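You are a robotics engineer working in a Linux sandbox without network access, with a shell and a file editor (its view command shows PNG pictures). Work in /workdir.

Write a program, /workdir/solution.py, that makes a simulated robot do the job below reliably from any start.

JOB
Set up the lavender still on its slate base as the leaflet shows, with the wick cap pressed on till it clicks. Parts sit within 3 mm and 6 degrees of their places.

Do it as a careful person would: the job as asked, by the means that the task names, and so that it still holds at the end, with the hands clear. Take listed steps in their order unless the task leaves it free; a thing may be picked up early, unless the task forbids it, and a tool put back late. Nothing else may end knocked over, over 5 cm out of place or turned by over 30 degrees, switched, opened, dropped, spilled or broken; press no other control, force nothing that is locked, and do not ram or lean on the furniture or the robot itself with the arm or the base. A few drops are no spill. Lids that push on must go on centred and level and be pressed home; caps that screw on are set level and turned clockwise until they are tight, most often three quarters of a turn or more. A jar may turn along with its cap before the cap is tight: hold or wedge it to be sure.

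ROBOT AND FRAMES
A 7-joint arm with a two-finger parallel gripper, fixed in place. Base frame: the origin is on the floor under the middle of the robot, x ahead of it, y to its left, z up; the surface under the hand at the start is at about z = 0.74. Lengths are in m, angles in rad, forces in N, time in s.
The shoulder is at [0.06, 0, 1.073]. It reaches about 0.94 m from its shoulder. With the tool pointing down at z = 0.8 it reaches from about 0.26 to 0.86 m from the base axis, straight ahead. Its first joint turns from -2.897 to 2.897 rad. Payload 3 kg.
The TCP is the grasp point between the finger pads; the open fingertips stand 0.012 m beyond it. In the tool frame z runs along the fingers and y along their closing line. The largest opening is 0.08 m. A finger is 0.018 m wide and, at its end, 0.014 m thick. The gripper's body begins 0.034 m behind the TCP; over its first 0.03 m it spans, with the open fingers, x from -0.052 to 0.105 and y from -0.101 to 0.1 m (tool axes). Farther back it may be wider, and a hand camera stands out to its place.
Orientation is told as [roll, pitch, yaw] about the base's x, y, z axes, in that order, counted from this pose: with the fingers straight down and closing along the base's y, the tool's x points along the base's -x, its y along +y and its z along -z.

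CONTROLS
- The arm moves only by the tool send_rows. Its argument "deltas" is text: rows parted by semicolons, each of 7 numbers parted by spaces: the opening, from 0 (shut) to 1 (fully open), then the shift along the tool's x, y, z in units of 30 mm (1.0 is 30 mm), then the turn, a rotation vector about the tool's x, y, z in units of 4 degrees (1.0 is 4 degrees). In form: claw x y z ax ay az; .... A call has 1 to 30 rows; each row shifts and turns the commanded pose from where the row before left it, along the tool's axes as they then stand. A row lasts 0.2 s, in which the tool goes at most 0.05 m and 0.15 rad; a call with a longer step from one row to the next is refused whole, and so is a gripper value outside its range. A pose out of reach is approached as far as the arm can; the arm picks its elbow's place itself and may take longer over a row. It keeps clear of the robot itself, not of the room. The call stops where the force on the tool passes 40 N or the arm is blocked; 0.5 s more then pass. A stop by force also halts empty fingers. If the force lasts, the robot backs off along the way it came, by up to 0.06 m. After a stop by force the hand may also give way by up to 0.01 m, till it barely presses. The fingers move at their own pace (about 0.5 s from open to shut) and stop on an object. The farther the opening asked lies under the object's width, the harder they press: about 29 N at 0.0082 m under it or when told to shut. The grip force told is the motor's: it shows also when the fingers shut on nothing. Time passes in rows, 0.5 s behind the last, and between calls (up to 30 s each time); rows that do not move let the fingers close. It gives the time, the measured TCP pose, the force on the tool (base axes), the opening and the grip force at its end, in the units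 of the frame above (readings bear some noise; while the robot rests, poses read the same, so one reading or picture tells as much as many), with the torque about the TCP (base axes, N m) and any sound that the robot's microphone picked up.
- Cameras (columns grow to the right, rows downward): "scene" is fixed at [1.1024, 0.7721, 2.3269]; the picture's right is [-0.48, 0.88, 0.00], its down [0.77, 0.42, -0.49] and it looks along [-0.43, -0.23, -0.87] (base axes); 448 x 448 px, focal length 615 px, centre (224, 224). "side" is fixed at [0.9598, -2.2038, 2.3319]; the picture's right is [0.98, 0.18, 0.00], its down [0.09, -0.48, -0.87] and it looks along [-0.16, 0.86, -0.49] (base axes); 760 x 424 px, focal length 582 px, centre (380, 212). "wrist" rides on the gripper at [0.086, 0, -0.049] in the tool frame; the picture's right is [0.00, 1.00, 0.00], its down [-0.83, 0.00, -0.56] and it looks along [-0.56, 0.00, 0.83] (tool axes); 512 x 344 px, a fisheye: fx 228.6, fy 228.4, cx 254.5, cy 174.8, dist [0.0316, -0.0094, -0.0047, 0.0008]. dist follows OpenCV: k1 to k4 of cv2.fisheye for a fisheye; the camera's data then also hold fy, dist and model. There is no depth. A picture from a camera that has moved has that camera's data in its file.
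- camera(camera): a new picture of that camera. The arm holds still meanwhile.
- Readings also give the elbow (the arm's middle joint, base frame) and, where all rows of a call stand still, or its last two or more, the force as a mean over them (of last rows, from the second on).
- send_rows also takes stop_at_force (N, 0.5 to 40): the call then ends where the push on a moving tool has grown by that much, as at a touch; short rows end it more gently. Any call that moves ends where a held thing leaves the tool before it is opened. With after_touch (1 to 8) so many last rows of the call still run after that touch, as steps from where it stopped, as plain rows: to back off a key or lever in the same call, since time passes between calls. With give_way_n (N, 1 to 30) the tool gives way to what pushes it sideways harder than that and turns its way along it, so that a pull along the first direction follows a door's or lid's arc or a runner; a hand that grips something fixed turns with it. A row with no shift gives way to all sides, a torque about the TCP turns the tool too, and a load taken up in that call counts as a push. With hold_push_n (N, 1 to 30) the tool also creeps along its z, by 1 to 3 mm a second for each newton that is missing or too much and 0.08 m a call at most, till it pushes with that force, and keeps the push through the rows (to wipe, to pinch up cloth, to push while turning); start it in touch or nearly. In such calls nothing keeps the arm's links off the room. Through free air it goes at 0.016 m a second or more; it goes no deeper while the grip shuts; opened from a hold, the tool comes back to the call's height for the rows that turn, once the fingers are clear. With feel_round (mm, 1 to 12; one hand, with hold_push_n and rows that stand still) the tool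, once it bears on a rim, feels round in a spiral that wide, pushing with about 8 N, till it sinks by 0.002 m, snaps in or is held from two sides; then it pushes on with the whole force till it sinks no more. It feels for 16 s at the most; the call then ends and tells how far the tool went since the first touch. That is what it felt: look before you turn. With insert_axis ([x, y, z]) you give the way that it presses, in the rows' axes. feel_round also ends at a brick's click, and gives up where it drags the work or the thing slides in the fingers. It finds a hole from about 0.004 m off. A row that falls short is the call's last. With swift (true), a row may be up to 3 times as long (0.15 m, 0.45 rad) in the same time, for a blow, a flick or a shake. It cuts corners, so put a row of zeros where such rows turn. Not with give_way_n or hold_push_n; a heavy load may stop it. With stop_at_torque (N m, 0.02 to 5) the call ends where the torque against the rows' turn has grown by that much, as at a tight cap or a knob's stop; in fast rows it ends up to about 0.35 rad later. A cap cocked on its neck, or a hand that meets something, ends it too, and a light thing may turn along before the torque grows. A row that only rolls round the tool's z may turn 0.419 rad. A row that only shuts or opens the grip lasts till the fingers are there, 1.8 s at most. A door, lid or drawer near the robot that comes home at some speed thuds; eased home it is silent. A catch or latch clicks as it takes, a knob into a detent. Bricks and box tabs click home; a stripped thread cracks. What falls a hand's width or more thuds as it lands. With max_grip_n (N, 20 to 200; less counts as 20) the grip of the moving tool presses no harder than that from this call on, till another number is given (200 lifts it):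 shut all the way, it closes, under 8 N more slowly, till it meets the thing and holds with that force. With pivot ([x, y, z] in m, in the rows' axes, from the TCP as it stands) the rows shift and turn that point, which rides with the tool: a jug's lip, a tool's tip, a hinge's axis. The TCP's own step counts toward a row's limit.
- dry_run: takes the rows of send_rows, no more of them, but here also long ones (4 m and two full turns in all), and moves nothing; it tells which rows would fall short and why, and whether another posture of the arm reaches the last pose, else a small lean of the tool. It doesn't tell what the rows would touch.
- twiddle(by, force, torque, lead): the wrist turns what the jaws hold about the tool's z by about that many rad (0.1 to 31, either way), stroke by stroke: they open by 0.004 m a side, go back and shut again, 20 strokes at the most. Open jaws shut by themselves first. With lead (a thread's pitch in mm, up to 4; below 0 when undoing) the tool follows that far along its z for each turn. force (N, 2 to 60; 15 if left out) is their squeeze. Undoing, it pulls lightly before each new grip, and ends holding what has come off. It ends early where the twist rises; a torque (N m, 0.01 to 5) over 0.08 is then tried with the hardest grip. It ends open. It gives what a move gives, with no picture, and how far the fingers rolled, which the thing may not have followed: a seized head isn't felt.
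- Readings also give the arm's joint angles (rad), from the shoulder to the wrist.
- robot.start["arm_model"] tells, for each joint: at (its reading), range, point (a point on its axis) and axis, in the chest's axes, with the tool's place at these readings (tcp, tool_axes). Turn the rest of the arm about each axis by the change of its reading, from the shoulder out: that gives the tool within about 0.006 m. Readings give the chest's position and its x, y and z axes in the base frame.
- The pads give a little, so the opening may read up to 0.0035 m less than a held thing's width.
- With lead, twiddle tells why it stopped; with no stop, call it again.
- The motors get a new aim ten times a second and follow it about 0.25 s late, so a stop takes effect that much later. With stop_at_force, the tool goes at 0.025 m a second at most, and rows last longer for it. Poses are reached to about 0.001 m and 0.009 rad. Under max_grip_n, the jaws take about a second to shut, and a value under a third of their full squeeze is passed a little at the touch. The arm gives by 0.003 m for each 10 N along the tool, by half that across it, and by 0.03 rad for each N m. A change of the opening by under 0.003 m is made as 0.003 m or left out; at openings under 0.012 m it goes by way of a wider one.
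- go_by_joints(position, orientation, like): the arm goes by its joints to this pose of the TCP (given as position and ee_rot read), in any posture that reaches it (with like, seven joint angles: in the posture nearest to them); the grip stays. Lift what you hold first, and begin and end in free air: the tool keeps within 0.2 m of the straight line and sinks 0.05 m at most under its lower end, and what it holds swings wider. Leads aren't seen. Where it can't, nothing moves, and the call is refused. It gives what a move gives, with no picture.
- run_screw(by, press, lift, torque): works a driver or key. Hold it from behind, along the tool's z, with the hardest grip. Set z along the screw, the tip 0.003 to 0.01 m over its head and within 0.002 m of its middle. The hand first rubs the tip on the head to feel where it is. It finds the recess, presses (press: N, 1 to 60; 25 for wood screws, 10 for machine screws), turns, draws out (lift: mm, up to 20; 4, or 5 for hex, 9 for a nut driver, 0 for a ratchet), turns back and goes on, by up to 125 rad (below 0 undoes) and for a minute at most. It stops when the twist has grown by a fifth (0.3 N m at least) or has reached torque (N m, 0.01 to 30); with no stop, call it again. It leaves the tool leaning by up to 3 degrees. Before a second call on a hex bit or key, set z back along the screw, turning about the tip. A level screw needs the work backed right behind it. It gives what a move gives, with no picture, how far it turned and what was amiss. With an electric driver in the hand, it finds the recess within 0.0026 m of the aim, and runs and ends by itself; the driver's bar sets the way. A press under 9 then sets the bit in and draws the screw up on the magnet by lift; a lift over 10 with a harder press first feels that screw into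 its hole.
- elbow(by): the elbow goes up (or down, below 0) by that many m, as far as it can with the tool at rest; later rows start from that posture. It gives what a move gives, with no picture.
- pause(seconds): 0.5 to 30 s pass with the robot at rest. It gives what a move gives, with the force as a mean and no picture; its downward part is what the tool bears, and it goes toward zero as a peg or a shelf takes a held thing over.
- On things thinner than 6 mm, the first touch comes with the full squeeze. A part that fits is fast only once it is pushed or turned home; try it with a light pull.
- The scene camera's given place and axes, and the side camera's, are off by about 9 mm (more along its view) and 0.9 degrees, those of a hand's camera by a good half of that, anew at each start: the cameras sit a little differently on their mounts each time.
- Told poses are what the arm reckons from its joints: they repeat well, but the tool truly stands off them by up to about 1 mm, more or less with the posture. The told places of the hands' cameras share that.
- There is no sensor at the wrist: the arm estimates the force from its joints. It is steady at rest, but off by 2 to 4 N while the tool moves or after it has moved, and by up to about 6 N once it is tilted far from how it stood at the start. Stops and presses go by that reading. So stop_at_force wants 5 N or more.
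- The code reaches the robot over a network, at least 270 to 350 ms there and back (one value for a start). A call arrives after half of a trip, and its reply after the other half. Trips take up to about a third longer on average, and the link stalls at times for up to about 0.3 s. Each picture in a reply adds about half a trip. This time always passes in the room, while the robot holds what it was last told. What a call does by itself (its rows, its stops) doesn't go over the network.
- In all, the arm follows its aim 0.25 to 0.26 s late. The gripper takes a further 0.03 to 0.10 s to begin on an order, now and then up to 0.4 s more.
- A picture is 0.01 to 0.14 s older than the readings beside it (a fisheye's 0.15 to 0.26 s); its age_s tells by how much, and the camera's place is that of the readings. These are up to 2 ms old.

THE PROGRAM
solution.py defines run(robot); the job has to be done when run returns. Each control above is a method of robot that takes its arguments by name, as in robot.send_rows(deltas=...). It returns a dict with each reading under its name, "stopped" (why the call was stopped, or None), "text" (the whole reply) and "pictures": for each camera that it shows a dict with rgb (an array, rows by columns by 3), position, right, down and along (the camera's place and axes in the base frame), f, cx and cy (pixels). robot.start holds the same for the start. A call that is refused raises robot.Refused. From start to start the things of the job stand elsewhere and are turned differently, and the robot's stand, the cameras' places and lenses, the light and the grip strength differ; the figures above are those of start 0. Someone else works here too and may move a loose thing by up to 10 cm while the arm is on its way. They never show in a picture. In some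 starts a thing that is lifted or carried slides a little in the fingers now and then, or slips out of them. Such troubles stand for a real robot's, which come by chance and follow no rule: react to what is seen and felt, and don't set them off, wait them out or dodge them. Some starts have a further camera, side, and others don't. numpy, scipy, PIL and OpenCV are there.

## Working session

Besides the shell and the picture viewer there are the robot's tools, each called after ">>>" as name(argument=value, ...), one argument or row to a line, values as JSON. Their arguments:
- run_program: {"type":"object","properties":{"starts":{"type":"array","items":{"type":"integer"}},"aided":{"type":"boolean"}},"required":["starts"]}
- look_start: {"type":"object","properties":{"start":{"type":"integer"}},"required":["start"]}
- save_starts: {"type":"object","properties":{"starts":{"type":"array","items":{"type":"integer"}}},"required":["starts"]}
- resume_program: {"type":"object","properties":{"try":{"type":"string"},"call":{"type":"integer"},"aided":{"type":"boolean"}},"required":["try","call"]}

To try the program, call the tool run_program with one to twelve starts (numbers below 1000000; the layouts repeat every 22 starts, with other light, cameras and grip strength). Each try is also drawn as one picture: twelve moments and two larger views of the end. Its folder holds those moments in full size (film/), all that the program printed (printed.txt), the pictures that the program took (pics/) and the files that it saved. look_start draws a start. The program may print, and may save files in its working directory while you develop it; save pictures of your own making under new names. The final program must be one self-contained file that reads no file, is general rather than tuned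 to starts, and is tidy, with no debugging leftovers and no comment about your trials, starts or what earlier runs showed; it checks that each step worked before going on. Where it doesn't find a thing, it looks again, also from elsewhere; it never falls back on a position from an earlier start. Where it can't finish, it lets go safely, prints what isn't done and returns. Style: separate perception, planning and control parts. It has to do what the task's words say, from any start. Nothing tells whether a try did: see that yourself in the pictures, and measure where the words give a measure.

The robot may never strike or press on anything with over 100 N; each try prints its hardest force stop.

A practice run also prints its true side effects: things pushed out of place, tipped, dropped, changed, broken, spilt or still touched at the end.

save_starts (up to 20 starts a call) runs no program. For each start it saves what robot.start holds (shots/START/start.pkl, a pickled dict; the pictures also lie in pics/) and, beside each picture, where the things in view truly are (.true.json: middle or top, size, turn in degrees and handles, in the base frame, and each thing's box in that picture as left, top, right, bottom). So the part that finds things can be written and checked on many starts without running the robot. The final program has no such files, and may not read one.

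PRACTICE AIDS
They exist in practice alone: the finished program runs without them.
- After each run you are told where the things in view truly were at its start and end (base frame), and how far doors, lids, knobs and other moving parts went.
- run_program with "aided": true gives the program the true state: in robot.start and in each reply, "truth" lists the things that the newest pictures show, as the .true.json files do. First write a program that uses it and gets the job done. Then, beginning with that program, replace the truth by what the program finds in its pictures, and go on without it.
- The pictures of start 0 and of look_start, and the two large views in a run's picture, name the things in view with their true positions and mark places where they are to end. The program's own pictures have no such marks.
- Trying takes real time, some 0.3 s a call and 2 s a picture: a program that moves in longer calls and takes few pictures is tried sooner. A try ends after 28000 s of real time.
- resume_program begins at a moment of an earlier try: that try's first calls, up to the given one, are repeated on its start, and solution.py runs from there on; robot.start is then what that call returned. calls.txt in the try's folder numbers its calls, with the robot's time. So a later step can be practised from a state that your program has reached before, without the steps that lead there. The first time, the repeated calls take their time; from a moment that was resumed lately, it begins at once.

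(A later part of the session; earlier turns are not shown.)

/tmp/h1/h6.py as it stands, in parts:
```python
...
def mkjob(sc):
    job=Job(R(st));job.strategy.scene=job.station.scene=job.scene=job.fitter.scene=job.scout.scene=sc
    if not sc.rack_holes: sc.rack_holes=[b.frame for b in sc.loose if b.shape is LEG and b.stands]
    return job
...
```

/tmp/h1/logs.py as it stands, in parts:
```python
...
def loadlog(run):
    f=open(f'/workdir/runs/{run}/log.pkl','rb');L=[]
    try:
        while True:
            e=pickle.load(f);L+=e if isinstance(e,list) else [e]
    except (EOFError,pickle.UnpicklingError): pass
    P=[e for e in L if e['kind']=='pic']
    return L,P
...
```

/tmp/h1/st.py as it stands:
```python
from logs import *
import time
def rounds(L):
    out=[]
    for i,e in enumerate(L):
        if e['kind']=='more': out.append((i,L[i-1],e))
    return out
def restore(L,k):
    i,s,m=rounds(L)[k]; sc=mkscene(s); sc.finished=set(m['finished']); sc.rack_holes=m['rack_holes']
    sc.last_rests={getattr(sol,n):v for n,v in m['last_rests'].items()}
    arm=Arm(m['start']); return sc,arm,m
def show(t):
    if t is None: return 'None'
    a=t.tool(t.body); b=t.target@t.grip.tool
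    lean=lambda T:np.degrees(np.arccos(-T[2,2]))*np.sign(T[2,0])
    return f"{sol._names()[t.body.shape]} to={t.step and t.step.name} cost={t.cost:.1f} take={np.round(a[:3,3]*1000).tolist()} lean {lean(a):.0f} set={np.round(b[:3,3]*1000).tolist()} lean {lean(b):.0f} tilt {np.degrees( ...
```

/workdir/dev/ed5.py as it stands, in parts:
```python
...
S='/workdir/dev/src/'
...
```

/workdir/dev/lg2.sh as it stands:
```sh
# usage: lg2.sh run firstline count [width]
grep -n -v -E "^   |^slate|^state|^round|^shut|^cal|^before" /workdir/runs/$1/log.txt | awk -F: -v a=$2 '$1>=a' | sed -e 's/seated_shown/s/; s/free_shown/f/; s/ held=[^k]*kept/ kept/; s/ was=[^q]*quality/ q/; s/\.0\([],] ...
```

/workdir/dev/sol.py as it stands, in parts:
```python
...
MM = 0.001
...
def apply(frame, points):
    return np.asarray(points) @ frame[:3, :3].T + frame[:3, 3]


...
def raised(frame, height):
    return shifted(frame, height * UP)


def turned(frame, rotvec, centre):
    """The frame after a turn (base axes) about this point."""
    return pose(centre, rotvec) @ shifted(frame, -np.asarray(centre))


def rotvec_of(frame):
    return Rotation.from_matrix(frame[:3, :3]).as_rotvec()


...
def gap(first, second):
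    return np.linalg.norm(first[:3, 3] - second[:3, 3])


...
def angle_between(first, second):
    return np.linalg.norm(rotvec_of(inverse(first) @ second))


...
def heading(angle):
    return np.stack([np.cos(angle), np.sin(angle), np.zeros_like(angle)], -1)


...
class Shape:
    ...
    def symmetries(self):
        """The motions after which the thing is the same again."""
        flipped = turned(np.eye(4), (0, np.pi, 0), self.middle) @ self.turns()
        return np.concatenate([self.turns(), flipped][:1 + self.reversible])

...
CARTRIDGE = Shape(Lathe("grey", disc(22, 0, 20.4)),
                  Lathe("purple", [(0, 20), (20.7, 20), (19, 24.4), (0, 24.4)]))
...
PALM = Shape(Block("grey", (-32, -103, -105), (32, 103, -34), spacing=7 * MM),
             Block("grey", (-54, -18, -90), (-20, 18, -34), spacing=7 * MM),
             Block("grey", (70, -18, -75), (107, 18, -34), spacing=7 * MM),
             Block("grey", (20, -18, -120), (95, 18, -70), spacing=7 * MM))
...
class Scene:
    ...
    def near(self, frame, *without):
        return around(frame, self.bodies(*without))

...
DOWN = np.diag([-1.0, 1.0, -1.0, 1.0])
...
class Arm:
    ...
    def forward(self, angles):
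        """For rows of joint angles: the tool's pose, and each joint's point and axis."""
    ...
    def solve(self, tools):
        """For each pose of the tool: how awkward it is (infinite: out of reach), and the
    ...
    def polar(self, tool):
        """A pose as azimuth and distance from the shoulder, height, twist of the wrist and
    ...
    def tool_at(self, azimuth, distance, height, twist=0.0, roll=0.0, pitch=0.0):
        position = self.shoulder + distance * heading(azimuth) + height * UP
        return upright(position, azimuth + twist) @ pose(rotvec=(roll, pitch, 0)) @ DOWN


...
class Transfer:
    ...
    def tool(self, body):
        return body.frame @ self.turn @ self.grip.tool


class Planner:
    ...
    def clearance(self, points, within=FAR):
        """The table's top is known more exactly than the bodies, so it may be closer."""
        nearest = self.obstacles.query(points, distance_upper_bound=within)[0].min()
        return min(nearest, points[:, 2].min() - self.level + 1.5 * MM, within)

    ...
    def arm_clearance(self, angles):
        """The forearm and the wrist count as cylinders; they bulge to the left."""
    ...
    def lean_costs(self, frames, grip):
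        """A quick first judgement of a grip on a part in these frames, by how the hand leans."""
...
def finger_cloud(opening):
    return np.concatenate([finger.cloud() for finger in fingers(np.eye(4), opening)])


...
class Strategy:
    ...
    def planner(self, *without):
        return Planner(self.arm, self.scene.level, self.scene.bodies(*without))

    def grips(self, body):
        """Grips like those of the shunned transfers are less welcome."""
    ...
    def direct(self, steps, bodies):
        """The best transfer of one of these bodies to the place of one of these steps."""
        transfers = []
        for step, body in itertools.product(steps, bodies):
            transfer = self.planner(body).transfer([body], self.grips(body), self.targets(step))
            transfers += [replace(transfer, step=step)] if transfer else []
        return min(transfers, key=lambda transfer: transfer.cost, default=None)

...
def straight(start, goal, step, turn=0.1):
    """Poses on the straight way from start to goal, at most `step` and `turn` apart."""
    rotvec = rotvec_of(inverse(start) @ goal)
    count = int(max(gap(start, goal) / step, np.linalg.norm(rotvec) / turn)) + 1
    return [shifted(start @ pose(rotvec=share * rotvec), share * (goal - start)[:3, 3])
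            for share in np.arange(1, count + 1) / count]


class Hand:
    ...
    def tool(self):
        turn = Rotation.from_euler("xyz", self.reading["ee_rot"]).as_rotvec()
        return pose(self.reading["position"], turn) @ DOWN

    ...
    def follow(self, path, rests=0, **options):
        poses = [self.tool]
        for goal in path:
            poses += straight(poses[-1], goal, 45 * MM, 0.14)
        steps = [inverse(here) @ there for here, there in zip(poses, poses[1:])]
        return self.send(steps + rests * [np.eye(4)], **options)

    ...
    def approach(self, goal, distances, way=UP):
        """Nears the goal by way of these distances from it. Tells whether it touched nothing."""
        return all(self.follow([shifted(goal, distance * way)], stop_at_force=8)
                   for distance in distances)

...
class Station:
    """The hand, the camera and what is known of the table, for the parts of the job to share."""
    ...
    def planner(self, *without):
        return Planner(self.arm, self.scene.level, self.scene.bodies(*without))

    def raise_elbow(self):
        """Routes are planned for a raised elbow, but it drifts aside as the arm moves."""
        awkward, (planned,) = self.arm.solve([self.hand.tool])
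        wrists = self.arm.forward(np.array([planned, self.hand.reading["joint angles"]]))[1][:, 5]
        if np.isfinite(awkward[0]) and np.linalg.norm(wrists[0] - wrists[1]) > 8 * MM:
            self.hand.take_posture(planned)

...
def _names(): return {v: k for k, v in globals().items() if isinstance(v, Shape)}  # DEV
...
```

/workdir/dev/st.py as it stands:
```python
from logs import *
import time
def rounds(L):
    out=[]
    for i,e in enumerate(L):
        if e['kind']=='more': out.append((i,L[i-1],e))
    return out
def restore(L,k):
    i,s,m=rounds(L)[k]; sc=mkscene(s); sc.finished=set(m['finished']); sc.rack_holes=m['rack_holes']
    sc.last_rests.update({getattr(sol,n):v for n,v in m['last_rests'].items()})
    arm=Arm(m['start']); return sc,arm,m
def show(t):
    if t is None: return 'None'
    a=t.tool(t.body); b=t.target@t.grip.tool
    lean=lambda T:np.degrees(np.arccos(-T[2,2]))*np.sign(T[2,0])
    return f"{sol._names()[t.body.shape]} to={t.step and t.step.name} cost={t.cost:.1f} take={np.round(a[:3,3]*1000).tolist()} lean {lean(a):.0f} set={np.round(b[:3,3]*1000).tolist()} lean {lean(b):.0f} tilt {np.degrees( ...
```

View /workdir/view/m.png

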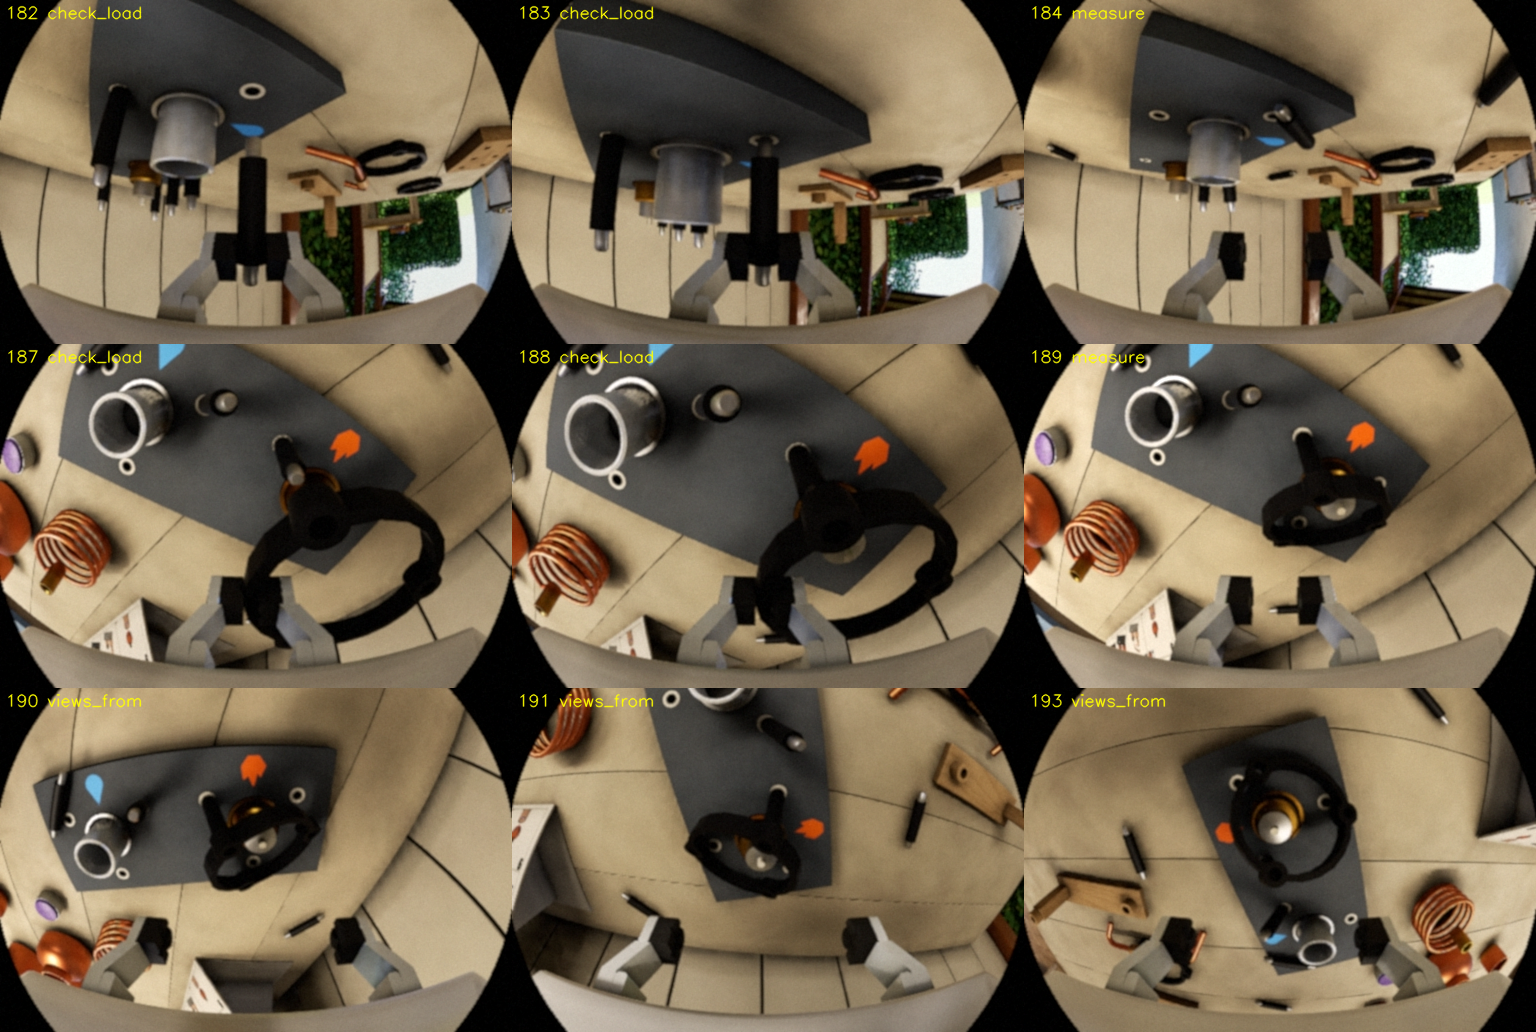

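```bash
cd /workdir/runs; awk 'NR>=907 && NR<=956' 017_start15/log.txt | grep -E "^   c|^felt" | cut -c1-330; grep -n "^look \[leg 6\]" 017_start15/log.txt | cut -c1-250
```

```text
   c682 t1756.1 n1 {'stop_at_force': 8} p[0.4456, 0.4931, 0.8359] F[-1.6, 0.4, 0.5] w0.0127 g27.2 
   c683 t1757.2 n1 {'stop_at_force': 8} p[0.4466, 0.4938, 0.8297] F[-0.7, 0.6, 0.4] w0.0127 g26.9 
   c684 t1758.2 n1 {'stop_at_force': 8} p[0.4452, 0.4932, 0.8231] F[-0.6, 0.0, -0.4] w0.0127 g27.3 
   c685 t1759.7 n8 {'stop_at_force': 6} p[0.4451, 0.4933, 0.8219] F[-1.0, -0.2, 1.1] w0.0127 g26.7 stopped in row 3: the force on the tool changed by as much as was asked; the commanded pose now lies on the row's line, as far along as the tool got
   c687 t1762.0 n4 {'hold_push_n': 10} p[0.4454, 0.494, 0.8215] F[-2.4, 1.3, 11.3] w0.0127 g27.1 mean force: [-2.05, 0.87, 8.63]
   c688 t1764.5 n8  p[0.4456, 0.4932, 0.8583] F[-0.9, 0.8, 0.7] w0.0127 g27.0 mean force: [-0.92, 0.82, 0.74]
   c689 t1766.0 n3  p[0.446, 0.4921, 0.8509] F[-1.2, 0.3, 0.3] w0.0127 g26.7 mean force: [-1.25, 0.32, 0.26]
   c691 t1768.0 n1 {'stop_at_force': 8} p[0.4468, 0.4933, 0.8368] F[-0.7, -0.3, 0.2] w0.0127 g26.7 
   c692 t1769.2 n1 {'stop_at_force': 8} p[0.4465, 0.4936, 0.8289] F[-1.2, 0.9, 0.6] w0.0127 g27.4 
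   c693 t1770.3 n1 {'stop_at_force': 8} p[0.4466, 0.4927, 0.8235] F[-0.1, -0.4, -0.1] w0.0127 g26.7 
   c694 t1771.8 n8 {'stop_at_force': 6} p[0.4465, 0.4929, 0.8209] F[-1.1, 0.4, 1.1] w0.0127 g26.8 stopped in row 3: the force on the tool changed by as much as was asked; the commanded pose now lies on the row's line, as far along as the tool got
   c696 t1774.1 n4 {'hold_push_n': 10} p[0.4465, 0.4933, 0.8208] F[-2.1, 1.6, 10.2] w0.0127 g27.1 mean force: [-1.99, 1.13, 8.53]
   c697 t1791.1 n5 {'hold_push_n': 10, 'feel_round': 4} p[0.4453, 0.4976, 0.8164] F[-2.9, 1.7, 7.6] w0.0132 g27.4 mean force: [-1.44, 0.63, 7.91] | the tool went since the first touch: [-0.0013, 0.0042, -0.0046]
felt [leg 6] proud=6.62 text=mean force: [-1.44, 0.63, 7.91] | the tool went since the first touch: [-0.0013, 0.0042, -0.0046]
   c698 t1793.6 n8  p[0.4467, 0.4965, 0.8541] F[-0.3, 0.7, -0.8] w0.0132 g26.7 mean force: [-0.41, 0.45, -0.48]
   c699 t1795.0 n3  p[0.4467, 0.4925, 0.8514] F[-1.3, 0.5, 0.3] w0.0132 g27.3 mean force: [-1.18, 0.58, 0.41]
   c701 t1797.4 n1 {'stop_at_force': 8} p[0.4466, 0.4929, 0.8317] F[-0.3, -0.1, 0.7] w0.0132 g27.3 
   c702 t1798.5 n1 {'stop_at_force': 8} p[0.4466, 0.4934, 0.8243] F[-0.7, 0.5, 0.9] w0.0132 g26.5 
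   c703 t1799.6 n1 {'stop_at_force': 8} p[0.4463, 0.4925, 0.8181] F[-0.1, -0.5, 0.3] w0.0132 g27.4 
   c704 t1801.0 n8 {'stop_at_force': 6} p[0.4462, 0.4927, 0.816] F[-1.2, -0.7, 1.7] w0.0132 g27.1 stopped in row 3: the force on the tool changed by as much as was asked; the commanded pose now lies on the row's line, as far along as the tool got
   c706 t1803.3 n4 {'hold_push_n': 10} p[0.4462, 0.4928, 0.816] F[-2.5, -1.1, 10.5] w0.0132 g27.3 mean force: [-2.21, -1.21, 8.57]
   c707 t1817.7 n5 {'hold_push_n': 10, 'feel_round': 4} p[0.4471, 0.4956, 0.8041] F[-1.3, -0.5, 0.9] w0.0132 g27.7 mean force: [-1.39, 0.12, 7.62] | the tool went since the first touch: [0.0009, 0.0026, -0.0122] | stopped in row 5: it sank and bears again, or is held from two sides; the commanded pose is now the measured one
felt [leg 6] proud=-0.745 text=mean force: [-1.39, 0.12, 7.62] | the tool went since the first touch: [0.0009, 0.0026, -0.0122] | stopped in row 5: it sank and bears again, or is held from two sides; the commanded pose is now the measured one
   c708 t1819.3 n3  p[0.4474, 0.4951, 0.8046] F[-1.0, -0.7, 0.7] w0.0281 g0.0 mean force: [-0.89, -0.14, 0.91]
   c709 t1821.9 n9  p[0.453, 0.4545, 0.8466] F[-1.4, -0.4, 0.6] w0.0281 g0.0 mean force: [-1.44, 0.03, 0.54]
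855:look [leg 6] body=[283.0, 765.5, 750.5]/[0.0, 0.0, -49.5] was=[285.9, 764.1, 750.5]/[0.0, 0.0, -49.7] quality=0.611 grip=[4.3, 0.0, 80.9]/[180.0, -0.0, 0.0] cost=0.946 to=None
894:look [leg 6] body=[220.0, 780.3, 760.2]/[-22.3, 95.8, 39.6] was=[218.6, 778.3, 760.2]/[-24.2, 95.6, 41.2] quality=0.752 grip=[-7.2, 0.0, 65.2]/[0.0, 145.0, 0.0] cost=8.49 to=leg 6
```

```bash
cd /workdir/runs; n=$(grep -n "^drop \[cartridge" 017_start7/log.txt | cut -d: -f1); sh ../dev/lg2.sh 017_start7 $n 14 190; awk -v n=$n 'NR>=n' 017_start7/log.txt | grep "pic " | head -5; echo; n=$(grep -n "^drop \[pipe" 017_start6/log.txt | cut -d: -f1); sh ../dev/lg2.sh 017_start6 $n 14 190
```

```text
590:drop [cartridge] name=CARTRIDGE at=[419.1,276,961]/[0.1,-0.1,39.5] k=5 n=15
592:trouble [cartridge] what=a part slipped out of the fingers tool=[419.2,275.8,986.5]/[57.6,-162.1,4.6]
604:inspect [cartridge] name=coil s=0.536 f=0.536 off=0.506 part=[1.3,0.7,-0.1]/[-0.1,-0,0.3]
605:stray [cartridge] shape=CARTRIDGE body=[428.6,265.3,740]/[0,0,0] q=0.733 close=0.733 middle=[419.2,275.8,986.5]
606:scene placed 15 missing [] 
609:trouble [cartridge] what=there is no way to take the cartridge tool=[419.4,275.6,956.5]/[-174,-45.3,-0.4]
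622:inspect [cartridge] name=coil s=0.553 f=0.516 off=0.573 part=[1.6,0.8,-0.1]/[-0.1,-0.1,0.1]
623:stray [cartridge] shape=CARTRIDGE body=[428.5,265.6,740]/[0,0,0] q=0.744 close=0.744 middle=[428.6,265.3,752.2]
624:scene placed 15 missing [] 
627:trouble [cartridge] what=there is no way to take the cartridge tool=[429.1,265,957.3]/[-174.5,-43.2,-0.3]
640:inspect [cartridge] name=coil s=0.535 f=0.524 off=0.523 part=[1.3,0.8,-0.2]/[-0.1,-0,-0.3]
641:stray [cartridge] shape=CARTRIDGE body=[428.5,265.4,740]/[0,0,0] q=0.757 close=0.757 middle=[428.5,265.6,752.2]
642:scene placed 15 missing [] 
645:trouble [cartridge] what=there is no way to take the cartridge tool=[428.5,266,957.8]/[-174.5,-43.2,-0.3]
   pic 89 views_from 461MB
   pic 90 views_from 461MB
   pic 91 views_from 461MB
   pic 92 views_from 461MB
   pic 93 views_from 461MB

670:drop [pipe] name=PIPE at=[467.2,716.2,973.5]/[-0,-0,-63.6] k=8 n=21
672:trouble [pipe] what=a part slipped out of the fingers tool=[480.6,689.5,1045.3]/[-119.2,76.6,18.1]
690:inspect [pipe] name=head s=0.625 f=0.773 off=0.916 part=[2.8,0.1,1.3]/[-0.4,-0.9,107.2]
691:stray [pipe] shape=PIPE body=[323.5,735,746.5]/[-78.2,45.4,-47.9] q=0.538 close=0.105 middle=[480.6,689.5,1045.3]
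692:scene placed 17 missing ['pipe'] 
706:stray [pipe] shape=PIPE body=[324.1,732.7,746.5]/[-78.2,45.4,-47.8] q=0.621 close=0.621 middle=[370.6,761.8,749.3]
707:scene placed 17 missing [] PIPE[0.371,0.76,0.749]t87
710:trouble [pipe] what=there is no way to take the pipe tool=[361.8,738.9,901.9]/[-151.5,-86.3,-9.9]
728:stray [pipe] shape=PIPE body=[324.3,732.9,746.5]/[-78.2,45.4,-47.8] q=0.59 close=0.59 middle=[371.2,759.6,749.3]
729:scene placed 17 missing [] PIPE[0.371,0.76,0.749]t87
732:trouble [pipe] what=there is no way to take the pipe tool=[362,737.6,901.8]/[-151,-86.8,-10.2]
750:stray [pipe] shape=PIPE body=[324.3,732.9,746.5]/[-78.2,45.4,-47.8] q=0.584 close=0.584 middle=[371.4,759.9,749.3]
751:scene placed 17 missing [] PIPE[0.371,0.76,0.749]t87
754:trouble [pipe] what=there is no way to take the pipe tool=[361.6,737.1,901.2]/[-151.6,-86.8,-10.5]
```

```bash
cd /workdir/dev; cat logs.py; cat > r3.py <<'EOF'
from st import *
import h6
L,P=loadlog('017_start7'); R=rounds(L)
k=[i for i,r in enumerate(R) if r[2]['step']=='cartridge'][1]
sc,arm,m=restore(L,k); job=h6.mkjob(sc); S=job.strategy
body=[b for b in sc.loose if b.shape is CARTRIDGE][0]; step=[s for s in sc.steps if s.name=='cartridge'][0]
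print(body.middle, [(sol._names()[b.shape],np.round(b.middle,3)) for b in sc.near(body.frame)])
pl=S.planner(body)
print(show(S.direct([step],[body])))
for g in S.grips(body):
    fr=body.frame@body.shape.symmetries(); tools=fr@g.tool
    lc=pl.lean_costs(fr,g); aw,post=arm.solve(tools)
    tips=finger_cloud(g.opening)
    rows=[(min(pl.clearance(apply(t,tips))*1000/2.4,pl.clearance(apply(t,PALM.cloud))*1000/5,pl.arm_clearance(p)*1000/5),np.round([pl.clearance(apply(t,tips))*1000,pl.clearance(apply(t,PALM.cloud))*1000,pl.arm_clearance(p)*1000],1),round(a,2),round(c,2)) for t,p,a,c in zip(tools,post,aw,lc)]
    print(np.round(np.degrees(rotvec_of(g.tool@DOWN))),max(rows,key=lambda r:r[0])[1:], max([r for r in rows if np.isfinite(r[2])] or rows,key=lambda r:r[0])[1:])
EOF
python r3.py
```

```text
from tools import *
import glob
TN={'burner':'spirit burner','beaker':'small beaker','wick cap':'wick cap','flame ring':'trivet ring','drop ring':'trivet ring','boiler':'copper boiler','bucket':'cooling bucket','column':'copper column','coil':'cooling coil','cartridge':'lavender cartridge','head':'onion head','pipe':'swan neck pipe',**{f'leg {i}':'iron leg' for i in range(1,7)}}
def loadlog(run):
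    f=open(f'/workdir/runs/{run}/log.pkl','rb');L=[]
    try:
        while True:
            e=pickle.load(f);L+=e if isinstance(e,list) else [e]
    except (EOFError,pickle.UnpicklingError): pass
    P=[e for e in L if e['kind']=='pic']
    return L,P
def mkview(e,P=None,table=None):
    v=View(e['picture'],e['tool'],e['opening'],P[-1]['mount'] if P else e['mount']);v.raw=e
    if table is None and P: table=P[-1].get('table')
    if table is not None: v.odds=colour_odds(v,table)
    return v
def notes(L,kind): return [e for e in L if e['kind']==kind]
def pic(P,tag,n=-1): return [e for e in P if e['tag']==tag][n]

def pics(P,tag,step=None): return [e for e in P if e['tag']==tag and step in (None,e.get('step'))]
def mkscene(e):
    sc=Scene(leaflet_steps());S={s.name:s for s in sc.steps};un=lambda l:[Body(getattr(sol,n),f) for n,f in l]
    sc.slate=Body(SLATE,e['slate']);sc.fixtures=un(e['fixtures']);sc.loose=un(e['loose']);sc.placed={k:Body(S[k].shape,f) for k,f in e['placed'].items()};sc.ground=e['ground'];return sc
def nudged(b,c): return b.moved(c).frame
[0.43 0.27 0.75] [('SLATE', array([0.43, 0.41, 0.75])), ('LEAFLET', array([0.8 , 0.36, 0.88])), ('CARTRIDGE', array([0.43, 0.27, 0.75])), ('BEAKER', array([0.48, 0.35, 0.78])), ('LEG', array([0.39, 0.41, 0.78])), ('LEG', array([0.52, 0.39, 0.78])), ('LEG', array([0.44, 0.37, 0.78])), ('LEG', array([0.49, 0.31, 0.78])), ('RING', array([0.38, 0.46, 0.81])), ('RING', array([0.48, 0.35, 0.81])), ('BOILER', array([0.38, 0.46, 0.85])), ('BUCKET', array([0.48, 0.35, 0.85])), ('COIL', array([0.48, 0.35, 0.87]))]
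None
[  0. -40.   0.] (array([  0.5, -13.6,  30. ]), np.float64(inf), np.float64(inf)) (array([  5.9, -13.6,  30. ]), np.float64(0.86), np.float64(inf))
[  0. -32.   0.] (array([ 1.1,  1.1, 30. ]), np.float64(inf), np.float64(inf)) (array([ 4.7,  1.1, 30. ]), np.float64(0.93), np.float64(inf))
[  0. -24.   0.] (array([10.8, 16.1, 30. ]), np.float64(inf), np.float64(1.47)) (array([ 0.9, 15.7, 30. ]), np.float64(1.1), np.float64(1.47))
[  0. -16.   0.] (array([11.7,  9.6, 30. ]), np.float64(inf), np.float64(0.98)) (array([ 1. ,  4.5, 30. ]), np.float64(0.97), np.float64(0.98))
[ 0. -8.  0.] (array([ 4.6,  5.6, 18.4]), np.float64(inf), np.float64(0.49)) (array([0.6, 0.5, 2.6]), np.float64(0.32), np.float64(0.49))
[0. 0. 0.] (array([6. , 1.6, 6.5]), np.float64(inf), np.float64(0.0)) (array([6. , 1.6, 6.5]), np.float64(inf), np.float64(0.0))
[0. 8. 0.] (array([ 4.6,  0.6, 18.6]), np.float64(inf), np.float64(0.49)) (array([0.6, 0.5, 2.4]), np.float64(0.32), np.float64(0.49))
[ 0. 16.  0.] (array([ 0.7,  0.8, 28. ]), np.float64(inf), np.float64(0.98)) (array([ 0.8,  0.5, 13.4]), np.float64(0.98), np.float64(0.98))
[ 0. 24.  0.] (array([ 1.1,  4.7, 30. ]), np.float64(inf), np.float64(1.47)) (array([ 0.9,  1.2, 30. ]), np.float64(0.2), np.float64(1.47))
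[ 0. 32.  0.] (array([ 1.1,  7.8, 30. ]), np.float64(0.98), np.float64(1.95)) (array([ 1.1,  7.8, 30. ]), np.float64(0.98), np.float64(1.95))
[ 0. 40.  0.] (array([ 1.2,  8.7, 30. ]), np.float64(0.91), np.float64(2.44)) (array([ 1.2,  8.7, 30. ]), np.float64(0.91), np.float64(2.44))
```

```bash
cd /workdir/dev; cat >> r3.py <<'EOF'
print(arm.limits)
for g in S.grips(body)[2:9]:
    fr=body.frame@body.shape.symmetries(); tools=fr@g.tool; aw,post=arm.solve(tools); tips=finger_cloud(g.opening)
    for t,p,a in zip(tools,post,aw):
        c=np.round([pl.clearance(apply(t,tips))*1000,pl.clearance(apply(t,PALM.cloud))*1000,pl.arm_clearance(p)*1000],1)
        if c[0]>2 and c[1]>2 and c[2]>2: print(np.round(np.degrees(rotvec_of(g.tool@DOWN)))[1],c,round(a,2),np.round(p,2))
EOF
python r3.py | tail -32
```

```text
[0.43 0.27 0.75] [('SLATE', array([0.43, 0.41, 0.75])), ('LEAFLET', array([0.8 , 0.36, 0.88])), ('CARTRIDGE', array([0.43, 0.27, 0.75])), ('BEAKER', array([0.48, 0.35, 0.78])), ('LEG', array([0.39, 0.41, 0.78])), ('LEG', array([0.52, 0.39, 0.78])), ('LEG', array([0.44, 0.37, 0.78])), ('LEG', array([0.49, 0.31, 0.78])), ('RING', array([0.38, 0.46, 0.81])), ('RING', array([0.48, 0.35, 0.81])), ('BOILER', array([0.38, 0.46, 0.85])), ('BUCKET', array([0.48, 0.35, 0.85])), ('COIL', array([0.48, 0.35, 0.87]))]
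None
[  0. -40.   0.] (array([  0.5, -13.6,  30. ]), np.float64(inf), np.float64(inf)) (array([  5.9, -13.6,  30. ]), np.float64(0.86), np.float64(inf))
[  0. -32.   0.] (array([ 1.1,  1.1, 30. ]), np.float64(inf), np.float64(inf)) (array([ 4.7,  1.1, 30. ]), np.float64(0.93), np.float64(inf))
[  0. -24.   0.] (array([10.8, 16.1, 30. ]), np.float64(inf), np.float64(1.47)) (array([ 0.9, 15.7, 30. ]), np.float64(1.1), np.float64(1.47))
[  0. -16.   0.] (array([11.7,  9.6, 30. ]), np.float64(inf), np.float64(0.98)) (array([ 1. ,  4.5, 30. ]), np.float64(0.97), np.float64(0.98))
[ 0. -8.  0.] (array([ 4.6,  5.6, 18.4]), np.float64(inf), np.float64(0.49)) (array([0.6, 0.5, 2.6]), np.float64(0.32), np.float64(0.49))
[0. 0. 0.] (array([6. , 1.6, 6.5]), np.float64(inf), np.float64(0.0)) (array([6. , 1.6, 6.5]), np.float64(inf), np.float64(0.0))
[0. 8. 0.] (array([ 4.6,  0.6, 18.6]), np.float64(inf), np.float64(0.49)) (array([0.6, 0.5, 2.4]), np.float64(0.32), np.float64(0.49))
[ 0. 16.  0.] (array([ 0.7,  0.8, 28. ]), np.float64(inf), np.float64(0.98)) (array([ 0.8,  0.5, 13.4]), np.float64(0.98), np.float64(0.98))
[ 0. 24.  0.] (array([ 1.1,  4.7, 30. ]), np.float64(inf), np.float64(1.47)) (array([ 0.9,  1.2, 30. ]), np.float64(0.2), np.float64(1.47))
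[ 0. 32.  0.] (array([ 1.1,  7.8, 30. ]), np.float64(0.98), np.float64(1.95)) (array([ 1.1,  7.8, 30. ]), np.float64(0.98), np.float64(1.95))
[ 0. 40.  0.] (array([ 1.2,  8.7, 30. ]), np.float64(0.91), np.float64(2.44)) (array([ 1.2,  8.7, 30. ]), np.float64(0.91), np.float64(2.44))
[[-2.86  2.86]
 [-1.73  1.73]
 [-2.86  2.86]
 [ 0.1   3.04]
 [-2.86  2.86]
 [-0.58  3.12]
 [-3.65  2.08]]
-24.0 [ 2.9 14.6 30. ] inf [ 0.73  0.52  0.    2.67  0.29 -0.46  0.03]
-24.0 [10.4 13.9 30. ] inf [ 0.62  0.51  0.    2.68 -0.01 -0.47 -0.  ]
-24.0 [10.8 16.1 30. ] inf [ 0.51  0.52  0.    2.67 -0.3  -0.46 -0.03]
-24.0 [ 3.1 16.1 30. ] inf [ 0.73  0.45  0.    2.37  2.13  0.15 -2.42]
-16.0 [ 3.1  9.7 30. ] inf [ 0.74  0.46  0.    2.62  0.4  -0.22 -0.08]
-16.0 [11.3  7.9 30. ] inf [ 0.62  0.45  0.    2.64 -0.01 -0.23  0.  ]
-16.0 [11.7  9.6 30. ] inf [ 0.51  0.46  0.    2.62 -0.42 -0.22  0.09]
-16.0 [ 3.4 11.5 30. ] inf [ 0.79  0.46  0.    2.42  1.6   0.07 -1.86]
-8.0 [ 4.6  5.6 18.4] inf [ 0.53  0.43  0.    2.55 -0.57  0.03  0.67]
-8.0 [12.7  3.8 19.8] inf [ 0.63  0.42  0.    2.58  0.02 -0.   -0.02]
-8.0 [13.1  3.8 20.6] inf [ 0.72  0.43  0.    2.55  0.58  0.03 -0.69]
-8.0 [ 4.8  5.6 20.9] inf [ 0.73  0.43  0.    2.53  0.71  0.07 -1.02]
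```

```bash
cd /workdir/dev; head -50 x1.py x2.py x4.py; grep -n "low\[" src_v1/d1_plan.py src_v2/d1_plan.py src_v3/d1_plan.py; ls ../runs | head -30
```

```text
==> x1.py <==

def run(robot):
    job = Job(robot); hand, scene = job.hand, job.scene
    try:
        job.explore()
        step = [s for s in job.steps if s.name == "cartridge"][0]
        home = None
        for rep in range(3):
          for method in ("A26", "B26", "D26", "S26", "A23", "B23", "A29", "G26"):
            step.grips = grips((0, 0, int(method[1:])), 44, pitches=(0,))
            body = [b for b in scene.loose if b.shape is CARTRIDGE][0]
            home = body.frame if home is None else home
            job.plan_grasp = lambda step: job.planner([b for b in scene.loose if b.shape is CARTRIDGE][0]).grasp([b for b in scene.loose if b.shape is CARTRIDGE][0], raised(home, 0.026), step.grips)
            hand.send([np.eye(4)], max_grip_n=20 if method[0] == "G" else 200)
            grasp, load = job.take(step)
            goal = hand.tool.copy(); goal[:3, 3] += (raised(home, 0.026) - hand.tool @ load.frame)[:3, 3]
            hand.approach(goal, [0.008, 0])
            hand.send(2 * [np.eye(4)])
            v = job.camera.look("held")
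            a, sa = refine(Body(CARTRIDGE, v.tool @ load.frame), [v], [MM, MM, 0.1 * MM, 0, 0, 0])
            w = hand.width
            if method[0] in "AG": hand.set_fingers(0.054)
            if method[0] == "B": hand.set_fingers(w + 3.2 * MM, w + 3.2 * MM, 0.054)
            if method[0] == "S": hand.set_fingers(w + 5 * MM, w + 5 * MM, 0.054)
            if method[0] == "D": hand.set_fingers(0.08)
            v = job.camera.look("dropped")
            b, sb = settle(Body(CARTRIDGE, upright(a.frame[:3, 3] * [1, 1, 0] + home[2, 3] * UP)), [v], 10 * MM)
            print(method, np.round(v.tool[:3, :3].T @ (b.frame - a.frame)[:3, 3] * 1000, 1)[:2], round(w * 1000, 1), round(sb, 2), hand.reading.get("heard") or "")
            scene.loose.append(b)
            hand.rise(0.06)
    except Trouble as t:
        print(t)
    finally:
        dev_save()

==> x2.py <==

def run(robot):
    DEV["on"] = True
    job = Job(robot)
    job.scout.explore()
    print([(_names()[b.shape], round(float(b.quality), 2)) for b in job.scene.loose if getattr(b, "quality", 1) < 0.55])

==> x4.py <==

def run(robot):
    st = Station(robot); hand, arm = st.hand, st.arm
    def ik(tool):
        tools = np.array([tool]); polar = np.array([arm.polar(tool)])
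        angles = np.tile([0, 0.4, 0, 1.9, 0, 0.9, 0.0], (1, 1)); angles[:, 0], angles[:, 6] = polar[:, 0], -polar[:, 3]
        for _ in range(20):
            reached, points, axes = arm.forward(angles)
            turns = Rotation.from_matrix(tools[:, :3, :3] @ reached[:, :3, :3].swapaxes(1, 2))
            errors = np.c_[tools[:, :3, 3] - reached[:, :3, 3], 0.3 * turns.as_rotvec()]
            rates = np.concatenate([np.cross(axes, reached[:, None, :3, 3] - points), 0.3 * axes], 2); rates[:, 2] = 0
            steps = np.linalg.solve(rates @ rates.swapaxes(1, 2) + 2e-4 * np.eye(7), rates @ errors[..., None])[..., 0]
            angles += steps / np.maximum(np.abs(steps).max(1, keepdims=True) / 0.3, 1)
        return angles[0]
    def show(tag):
        r = hand.reading
        print(tag, r["clock"], np.round(r["position"], 4), np.round(r["ee_rot"], 3), r["joint angles"], "drift", round(arm.wrist_drift(hand.tool, r["joint angles"]) * 1000, 1), r["gripper_width"], r["stopped"])
    for goal in [(0.1, 0.45, 1.05, 0, 0, 0), (1.4, 0.62, 1.05, 1.2, 0.0, 0.5), (0.4, 0.62, 1.02, 0.3, 0.5, -0.3), (1.0, 0.5, 1.05, 2.5, 0.0, 0.9), (0.2, 0.4, 1.05, 0.0, 0.0, 0.0)]:
        tool = arm.tool_at(*goal); path = st.planner().route(hand.tool, tool, hand.width)
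        if path is None: print("no route"); continue
        hand.follow(path, rests=2); show("at   ")
        like = ik(hand.tool); print("   like", like.round(3))
        try:
            hand.reading = robot.go_by_joints(position=hand.reading["position"], orientation=hand.reading["ee_rot"], like=like.tolist())
            show("reset"); print(_fmt(hand.reading["text"]))
        except robot.Refused as e: print("refused", e)
        hand.follow(straight(hand.tool, raised(hand.tool, -0.04), 0.01), rests=2); show("down ")
src_v1/d1_plan.py:51:        low[3], low[5] = 0.62, 0.22
src_v2/d1_plan.py:52:        low[3], low[5] = 0.62, 0.22
src_v3/d1_plan.py:52:        low[3], low[5] = 0.62, 0.22
002_start1
003_start0
004_start0
005_start0
006_start1
007_start0
007_start1
007_start2
007_start3
007_start4
007_start5
007_start6
007_start7
007_start8
007_start9
008_start0
008_start1
009_start0
010_start10
010_start11
010_start12
010_start13
010_start2
010_start3
010_start4
010_start5
010_start6
010_start7
010_start8
010_start9
```

```bash
cd /workdir; cat > dev/x5.py <<'EOF'

def run(robot):
    st = Station(robot); hand, arm = st.hand, st.arm
    def show(tag, goal):
        r = hand.reading; want = arm.solve([goal])[1][0]
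        wr = arm.forward(np.array([want, r["joint angles"]]))[1]
        print(tag, f"t{r['clock']:.0f}", f"err {gap(hand.tool, goal)*1000:.1f}mm {np.degrees(angle_between(hand.tool, goal)):.1f}deg", np.round(r["joint angles"], 2).tolist(), "plan q5..7", np.round(want[4:], 2).tolist(), "elbow off", round(np.linalg.norm(wr[0,3]-wr[1,3])*1000), r["stopped"] or "")
    hand.follow([arm.tool_at(a, 0.42, 1.12) for a in np.arange(arm.polar(hand.tool)[0], -0.95, -0.08)], rests=2)
    for off, twist in ((0, 0), (0.25, 0), (0.6, 0), (0.1, 1.5)):
        base = arm.tool_at(-0.95, 0.45, 0.80, twist)
        hand.follow([raised(base, 0.1), base], rests=2); st.raise_elbow()
        for lean in (0.28, 0.55, 0.8):
            goal = turned(base, -lean * heading(-0.95 + np.pi / 2 + off), base[:3, 3])
            hand.follow(straight(hand.tool, goal, 0.03), rests=2); show(f"off {off} tw {twist} lean {lean}", goal)
            if lean == 0.55:
                up = raised(goal, 0.06); hand.follow(straight(goal, up, 0.015), rests=2); show("   up", up)
                hand.approach(goal, np.array([40, 22, 8, 0]) * MM); show("   down", goal)
        hand.follow(straight(hand.tool, base, 0.03), rests=2); show("   back", base)
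EOF
grep -v "^def run(robot)" /dev/null; cat dev/sol.py dev/x5.py > solution.py
```

```text
(no output)
```

>>> run_program(
  starts=[7],
  aided=true,
)

```text
start 7: the program ran to its end; ended at 96 s after 46 calls; force stops 0; side effects: none; picture: runs/018_start7/film.png
truly, at the start (base frame, m): slate base middle [0.432, 0.409, 0.751], turned -48.0 degrees; iron leg middle [0.105, 0.544, 0.785], turned -57.0 degrees; iron leg middle [0.127, 0.51, 0.785], turned -57.0 degrees; iron leg middle [0.148, 0.477, 0.785], turned -57.0 degrees; iron leg middle [0.142, 0.568, 0.785], turned -57.0 degrees; iron leg middle [0.164, 0.534, 0.785], turned -57.0 degrees; iron leg middle [0.185, 0.5, 0.785], turned -57.0 degrees; trivet ring middle [0.236, 0.631, 0.747], turned -52.0 degrees; trivet ring middle [0.106, 0.744, 0.747], turned -155.0 degrees; spirit burner middle [0.346, 0.334, 0.755], turned -51.0 degrees; small beaker middle [0.281, 0.313, 0.761], turned -147.0 degrees; copper boiler middle [0.632, 0.24, 0.777], turned -42.0 degrees; copper column middle [0.489, 0.172, 0.766], turned 72.0 degrees; lavender cartridge middle [0.417, 0.248, 0.753], turned -109.0 degrees; onion head middle [0.615, 0.45, 0.77], turned -54.0 degrees; cooling bucket middle [0.576, 0.103, 0.775], turned 38.0 degrees
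truly, at the end (base frame, m): slate base middle [0.432, 0.409, 0.751], turned -48.0 degrees; iron leg middle [0.105, 0.544, 0.785], turned -57.0 degrees; iron leg middle [0.127, 0.51, 0.785], turned -57.0 degrees; iron leg middle [0.148, 0.477, 0.785], turned -57.0 degrees; iron leg middle [0.142, 0.568, 0.785], turned -57.0 degrees; iron leg middle [0.164, 0.534, 0.785], turned -57.0 degrees; iron leg middle [0.185, 0.5, 0.785], turned -57.0 degrees; trivet ring middle [0.236, 0.631, 0.747], turned -52.0 degrees; trivet ring middle [0.106, 0.744, 0.747], turned -155.0 degrees; spirit burner middle [0.346, 0.334, 0.755], turned -51.0 degrees; small beaker middle [0.281, 0.313, 0.761], turned -147.0 degrees; copper boiler middle [0.632, 0.24, 0.777], turned -42.0 degrees; copper column middle [0.489, 0.172, 0.766], turned 72.0 degrees; lavender cartridge middle [0.417, 0.248, 0.753], turned -109.0 degrees; onion head middle [0.615, 0.45, 0.77], turned -54.0 degrees; cooling bucket middle [0.576, 0.103, 0.775], turned 38.0 degrees
0.3deg [0.32, 0.68, -1.02, 2.58, 2.86, 0.59, -2.26] plan q5..7 [0.0, -1.06, 0.0] elbow off 235 
   back t29 err 0.9mm 0.3deg [0.03, 0.49, -0.84, 2.48, 0.89, 0.48, -0.63] plan q5..7 [-0.0, 0.29, 0.0] elbow off 133 
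off 0.25 tw 0 lean 0.28 t39 err 0.9mm 0.3deg [-1.26, 0.34, 0.3, 2.69, 0.14, -0.15, -0.18] plan q5..7 [1.41, 0.02, -1.22] elbow off 66 
off 0.25 tw 0 lean 0.55 t41 err 0.7mm 0.2deg [-1.5, 0.5, 0.45, 2.75, -0.04, -0.57, -0.16] plan q5..7 [2.57, 0.18, -2.49] elbow off 99 
   up t43 err 0.7mm 0.2deg [-1.67, 0.26, 0.6, 2.82, -0.19, -0.4, 0.02] plan q5..7 [2.28, 0.09, -2.14] elbow off 78 
   down t49 err 0.2mm 0.5deg [-1.47, 0.49, 0.43, 2.75, -0.04, -0.56, -0.15] plan q5..7 [2.57, 0.18, -2.49] elbow off 95 
off 0.25 tw 0 lean 0.8 t50 err 0.9mm 14.7deg [-1.52, 0.5, 0.48, 2.76, 0.0, -0.56, -0.2] plan q5..7 [2.74, 0.52, -2.74] elbow off 92 
   back t53 err 0.4mm 0.3deg [-0.85, 0.3, -0.08, 2.55, 0.09, 0.29, -0.06] plan q5..7 [-0.0, 0.29, 0.0] elbow off 10 
off 0.6 tw 0 lean 0.28 t57 err 0.7mm 0.3deg [-1.44, 0.35, 0.52, 2.63, 0.57, -0.03, -0.59] plan q5..7 [1.27, 0.13, -1.12] elbow off 69 
off 0.6 tw 0 lean 0.55 t59 err 0.4mm 0.2deg [-2.09, 0.71, 1.02, 2.71, 0.41, -0.38, -0.76] plan q5..7 [2.01, 0.31, -1.92] elbow off 204 
   up t61 err 0.3mm 0.2deg [-2.31, 0.5, 1.28, 2.77, 0.43, -0.22, -0.65] plan q5..7 [1.73, 0.27, -1.61] elbow off 164 
   down t67 err 0.3mm 0.5deg [-2.08, 0.7, 1.01, 2.71, 0.38, -0.36, -0.73] plan q5..7 [2.01, 0.31, -1.92] elbow off 200 
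off 0.6 tw 0 lean 0.8 t69 err 0.8mm 0.4deg [-2.3, 1.02, 1.03, 2.76, 0.09, -0.56, -0.82] plan q5..7 [2.22, 0.6, -2.22] elbow off 297 
   back t72 err 0.7mm 0.6deg [-0.77, 0.3, -0.15, 2.55, 0.18, 0.3, -0.13] plan q5..7 [-0.0, 0.29, 0.0] elbow off 19 
off 0.1 tw 1.5 lean 0.28 t78 err 0.9mm 0.1deg [-1.09, 0.33, 0.14, 2.69, 0.11, -0.16, -1.62] plan q5..7 [-0.35, -0.15, -1.24] elbow off 4 
off 0.1 tw 1.5 lean 0.55 t83 err 0.3mm 0.4deg [-2.15, 0.65, 0.94, 2.48, -2.44, 0.33, 0.42] plan q5..7 [-0.14, -0.62, -1.42] elbow off 192 
   up t85 err 0.9mm 0.3deg [-2.21, 0.41, 1.02, 2.5, -2.3, 0.14, 0.4] plan q5..7 [-0.22, -0.45, -1.36] elbow off 129 
   down t91 err 0.2mm 0.3deg [-2.14, 0.64, 0.93, 2.47, -2.44, 0.31, 0.41] plan q5..7 [-0.14, -0.62, -1.42] elbow off 190 
off 0.1 tw 1.5 lean 0.8 t93 err 0.6mm 0.2deg [-2.4, 0.89, 1.09, 2.57, -2.86, 0.58, 0.54] plan q5..7 [-0.14, -1.05, -1.45] elbow off 286 
   back t96 err 0.6mm 0.2deg [-2.03, 0.56, 0.93, 2.47, -1.0, 0.53, -0.8] plan q5..7 [-0.0, 0.29, -1.5] elbow off 158
```

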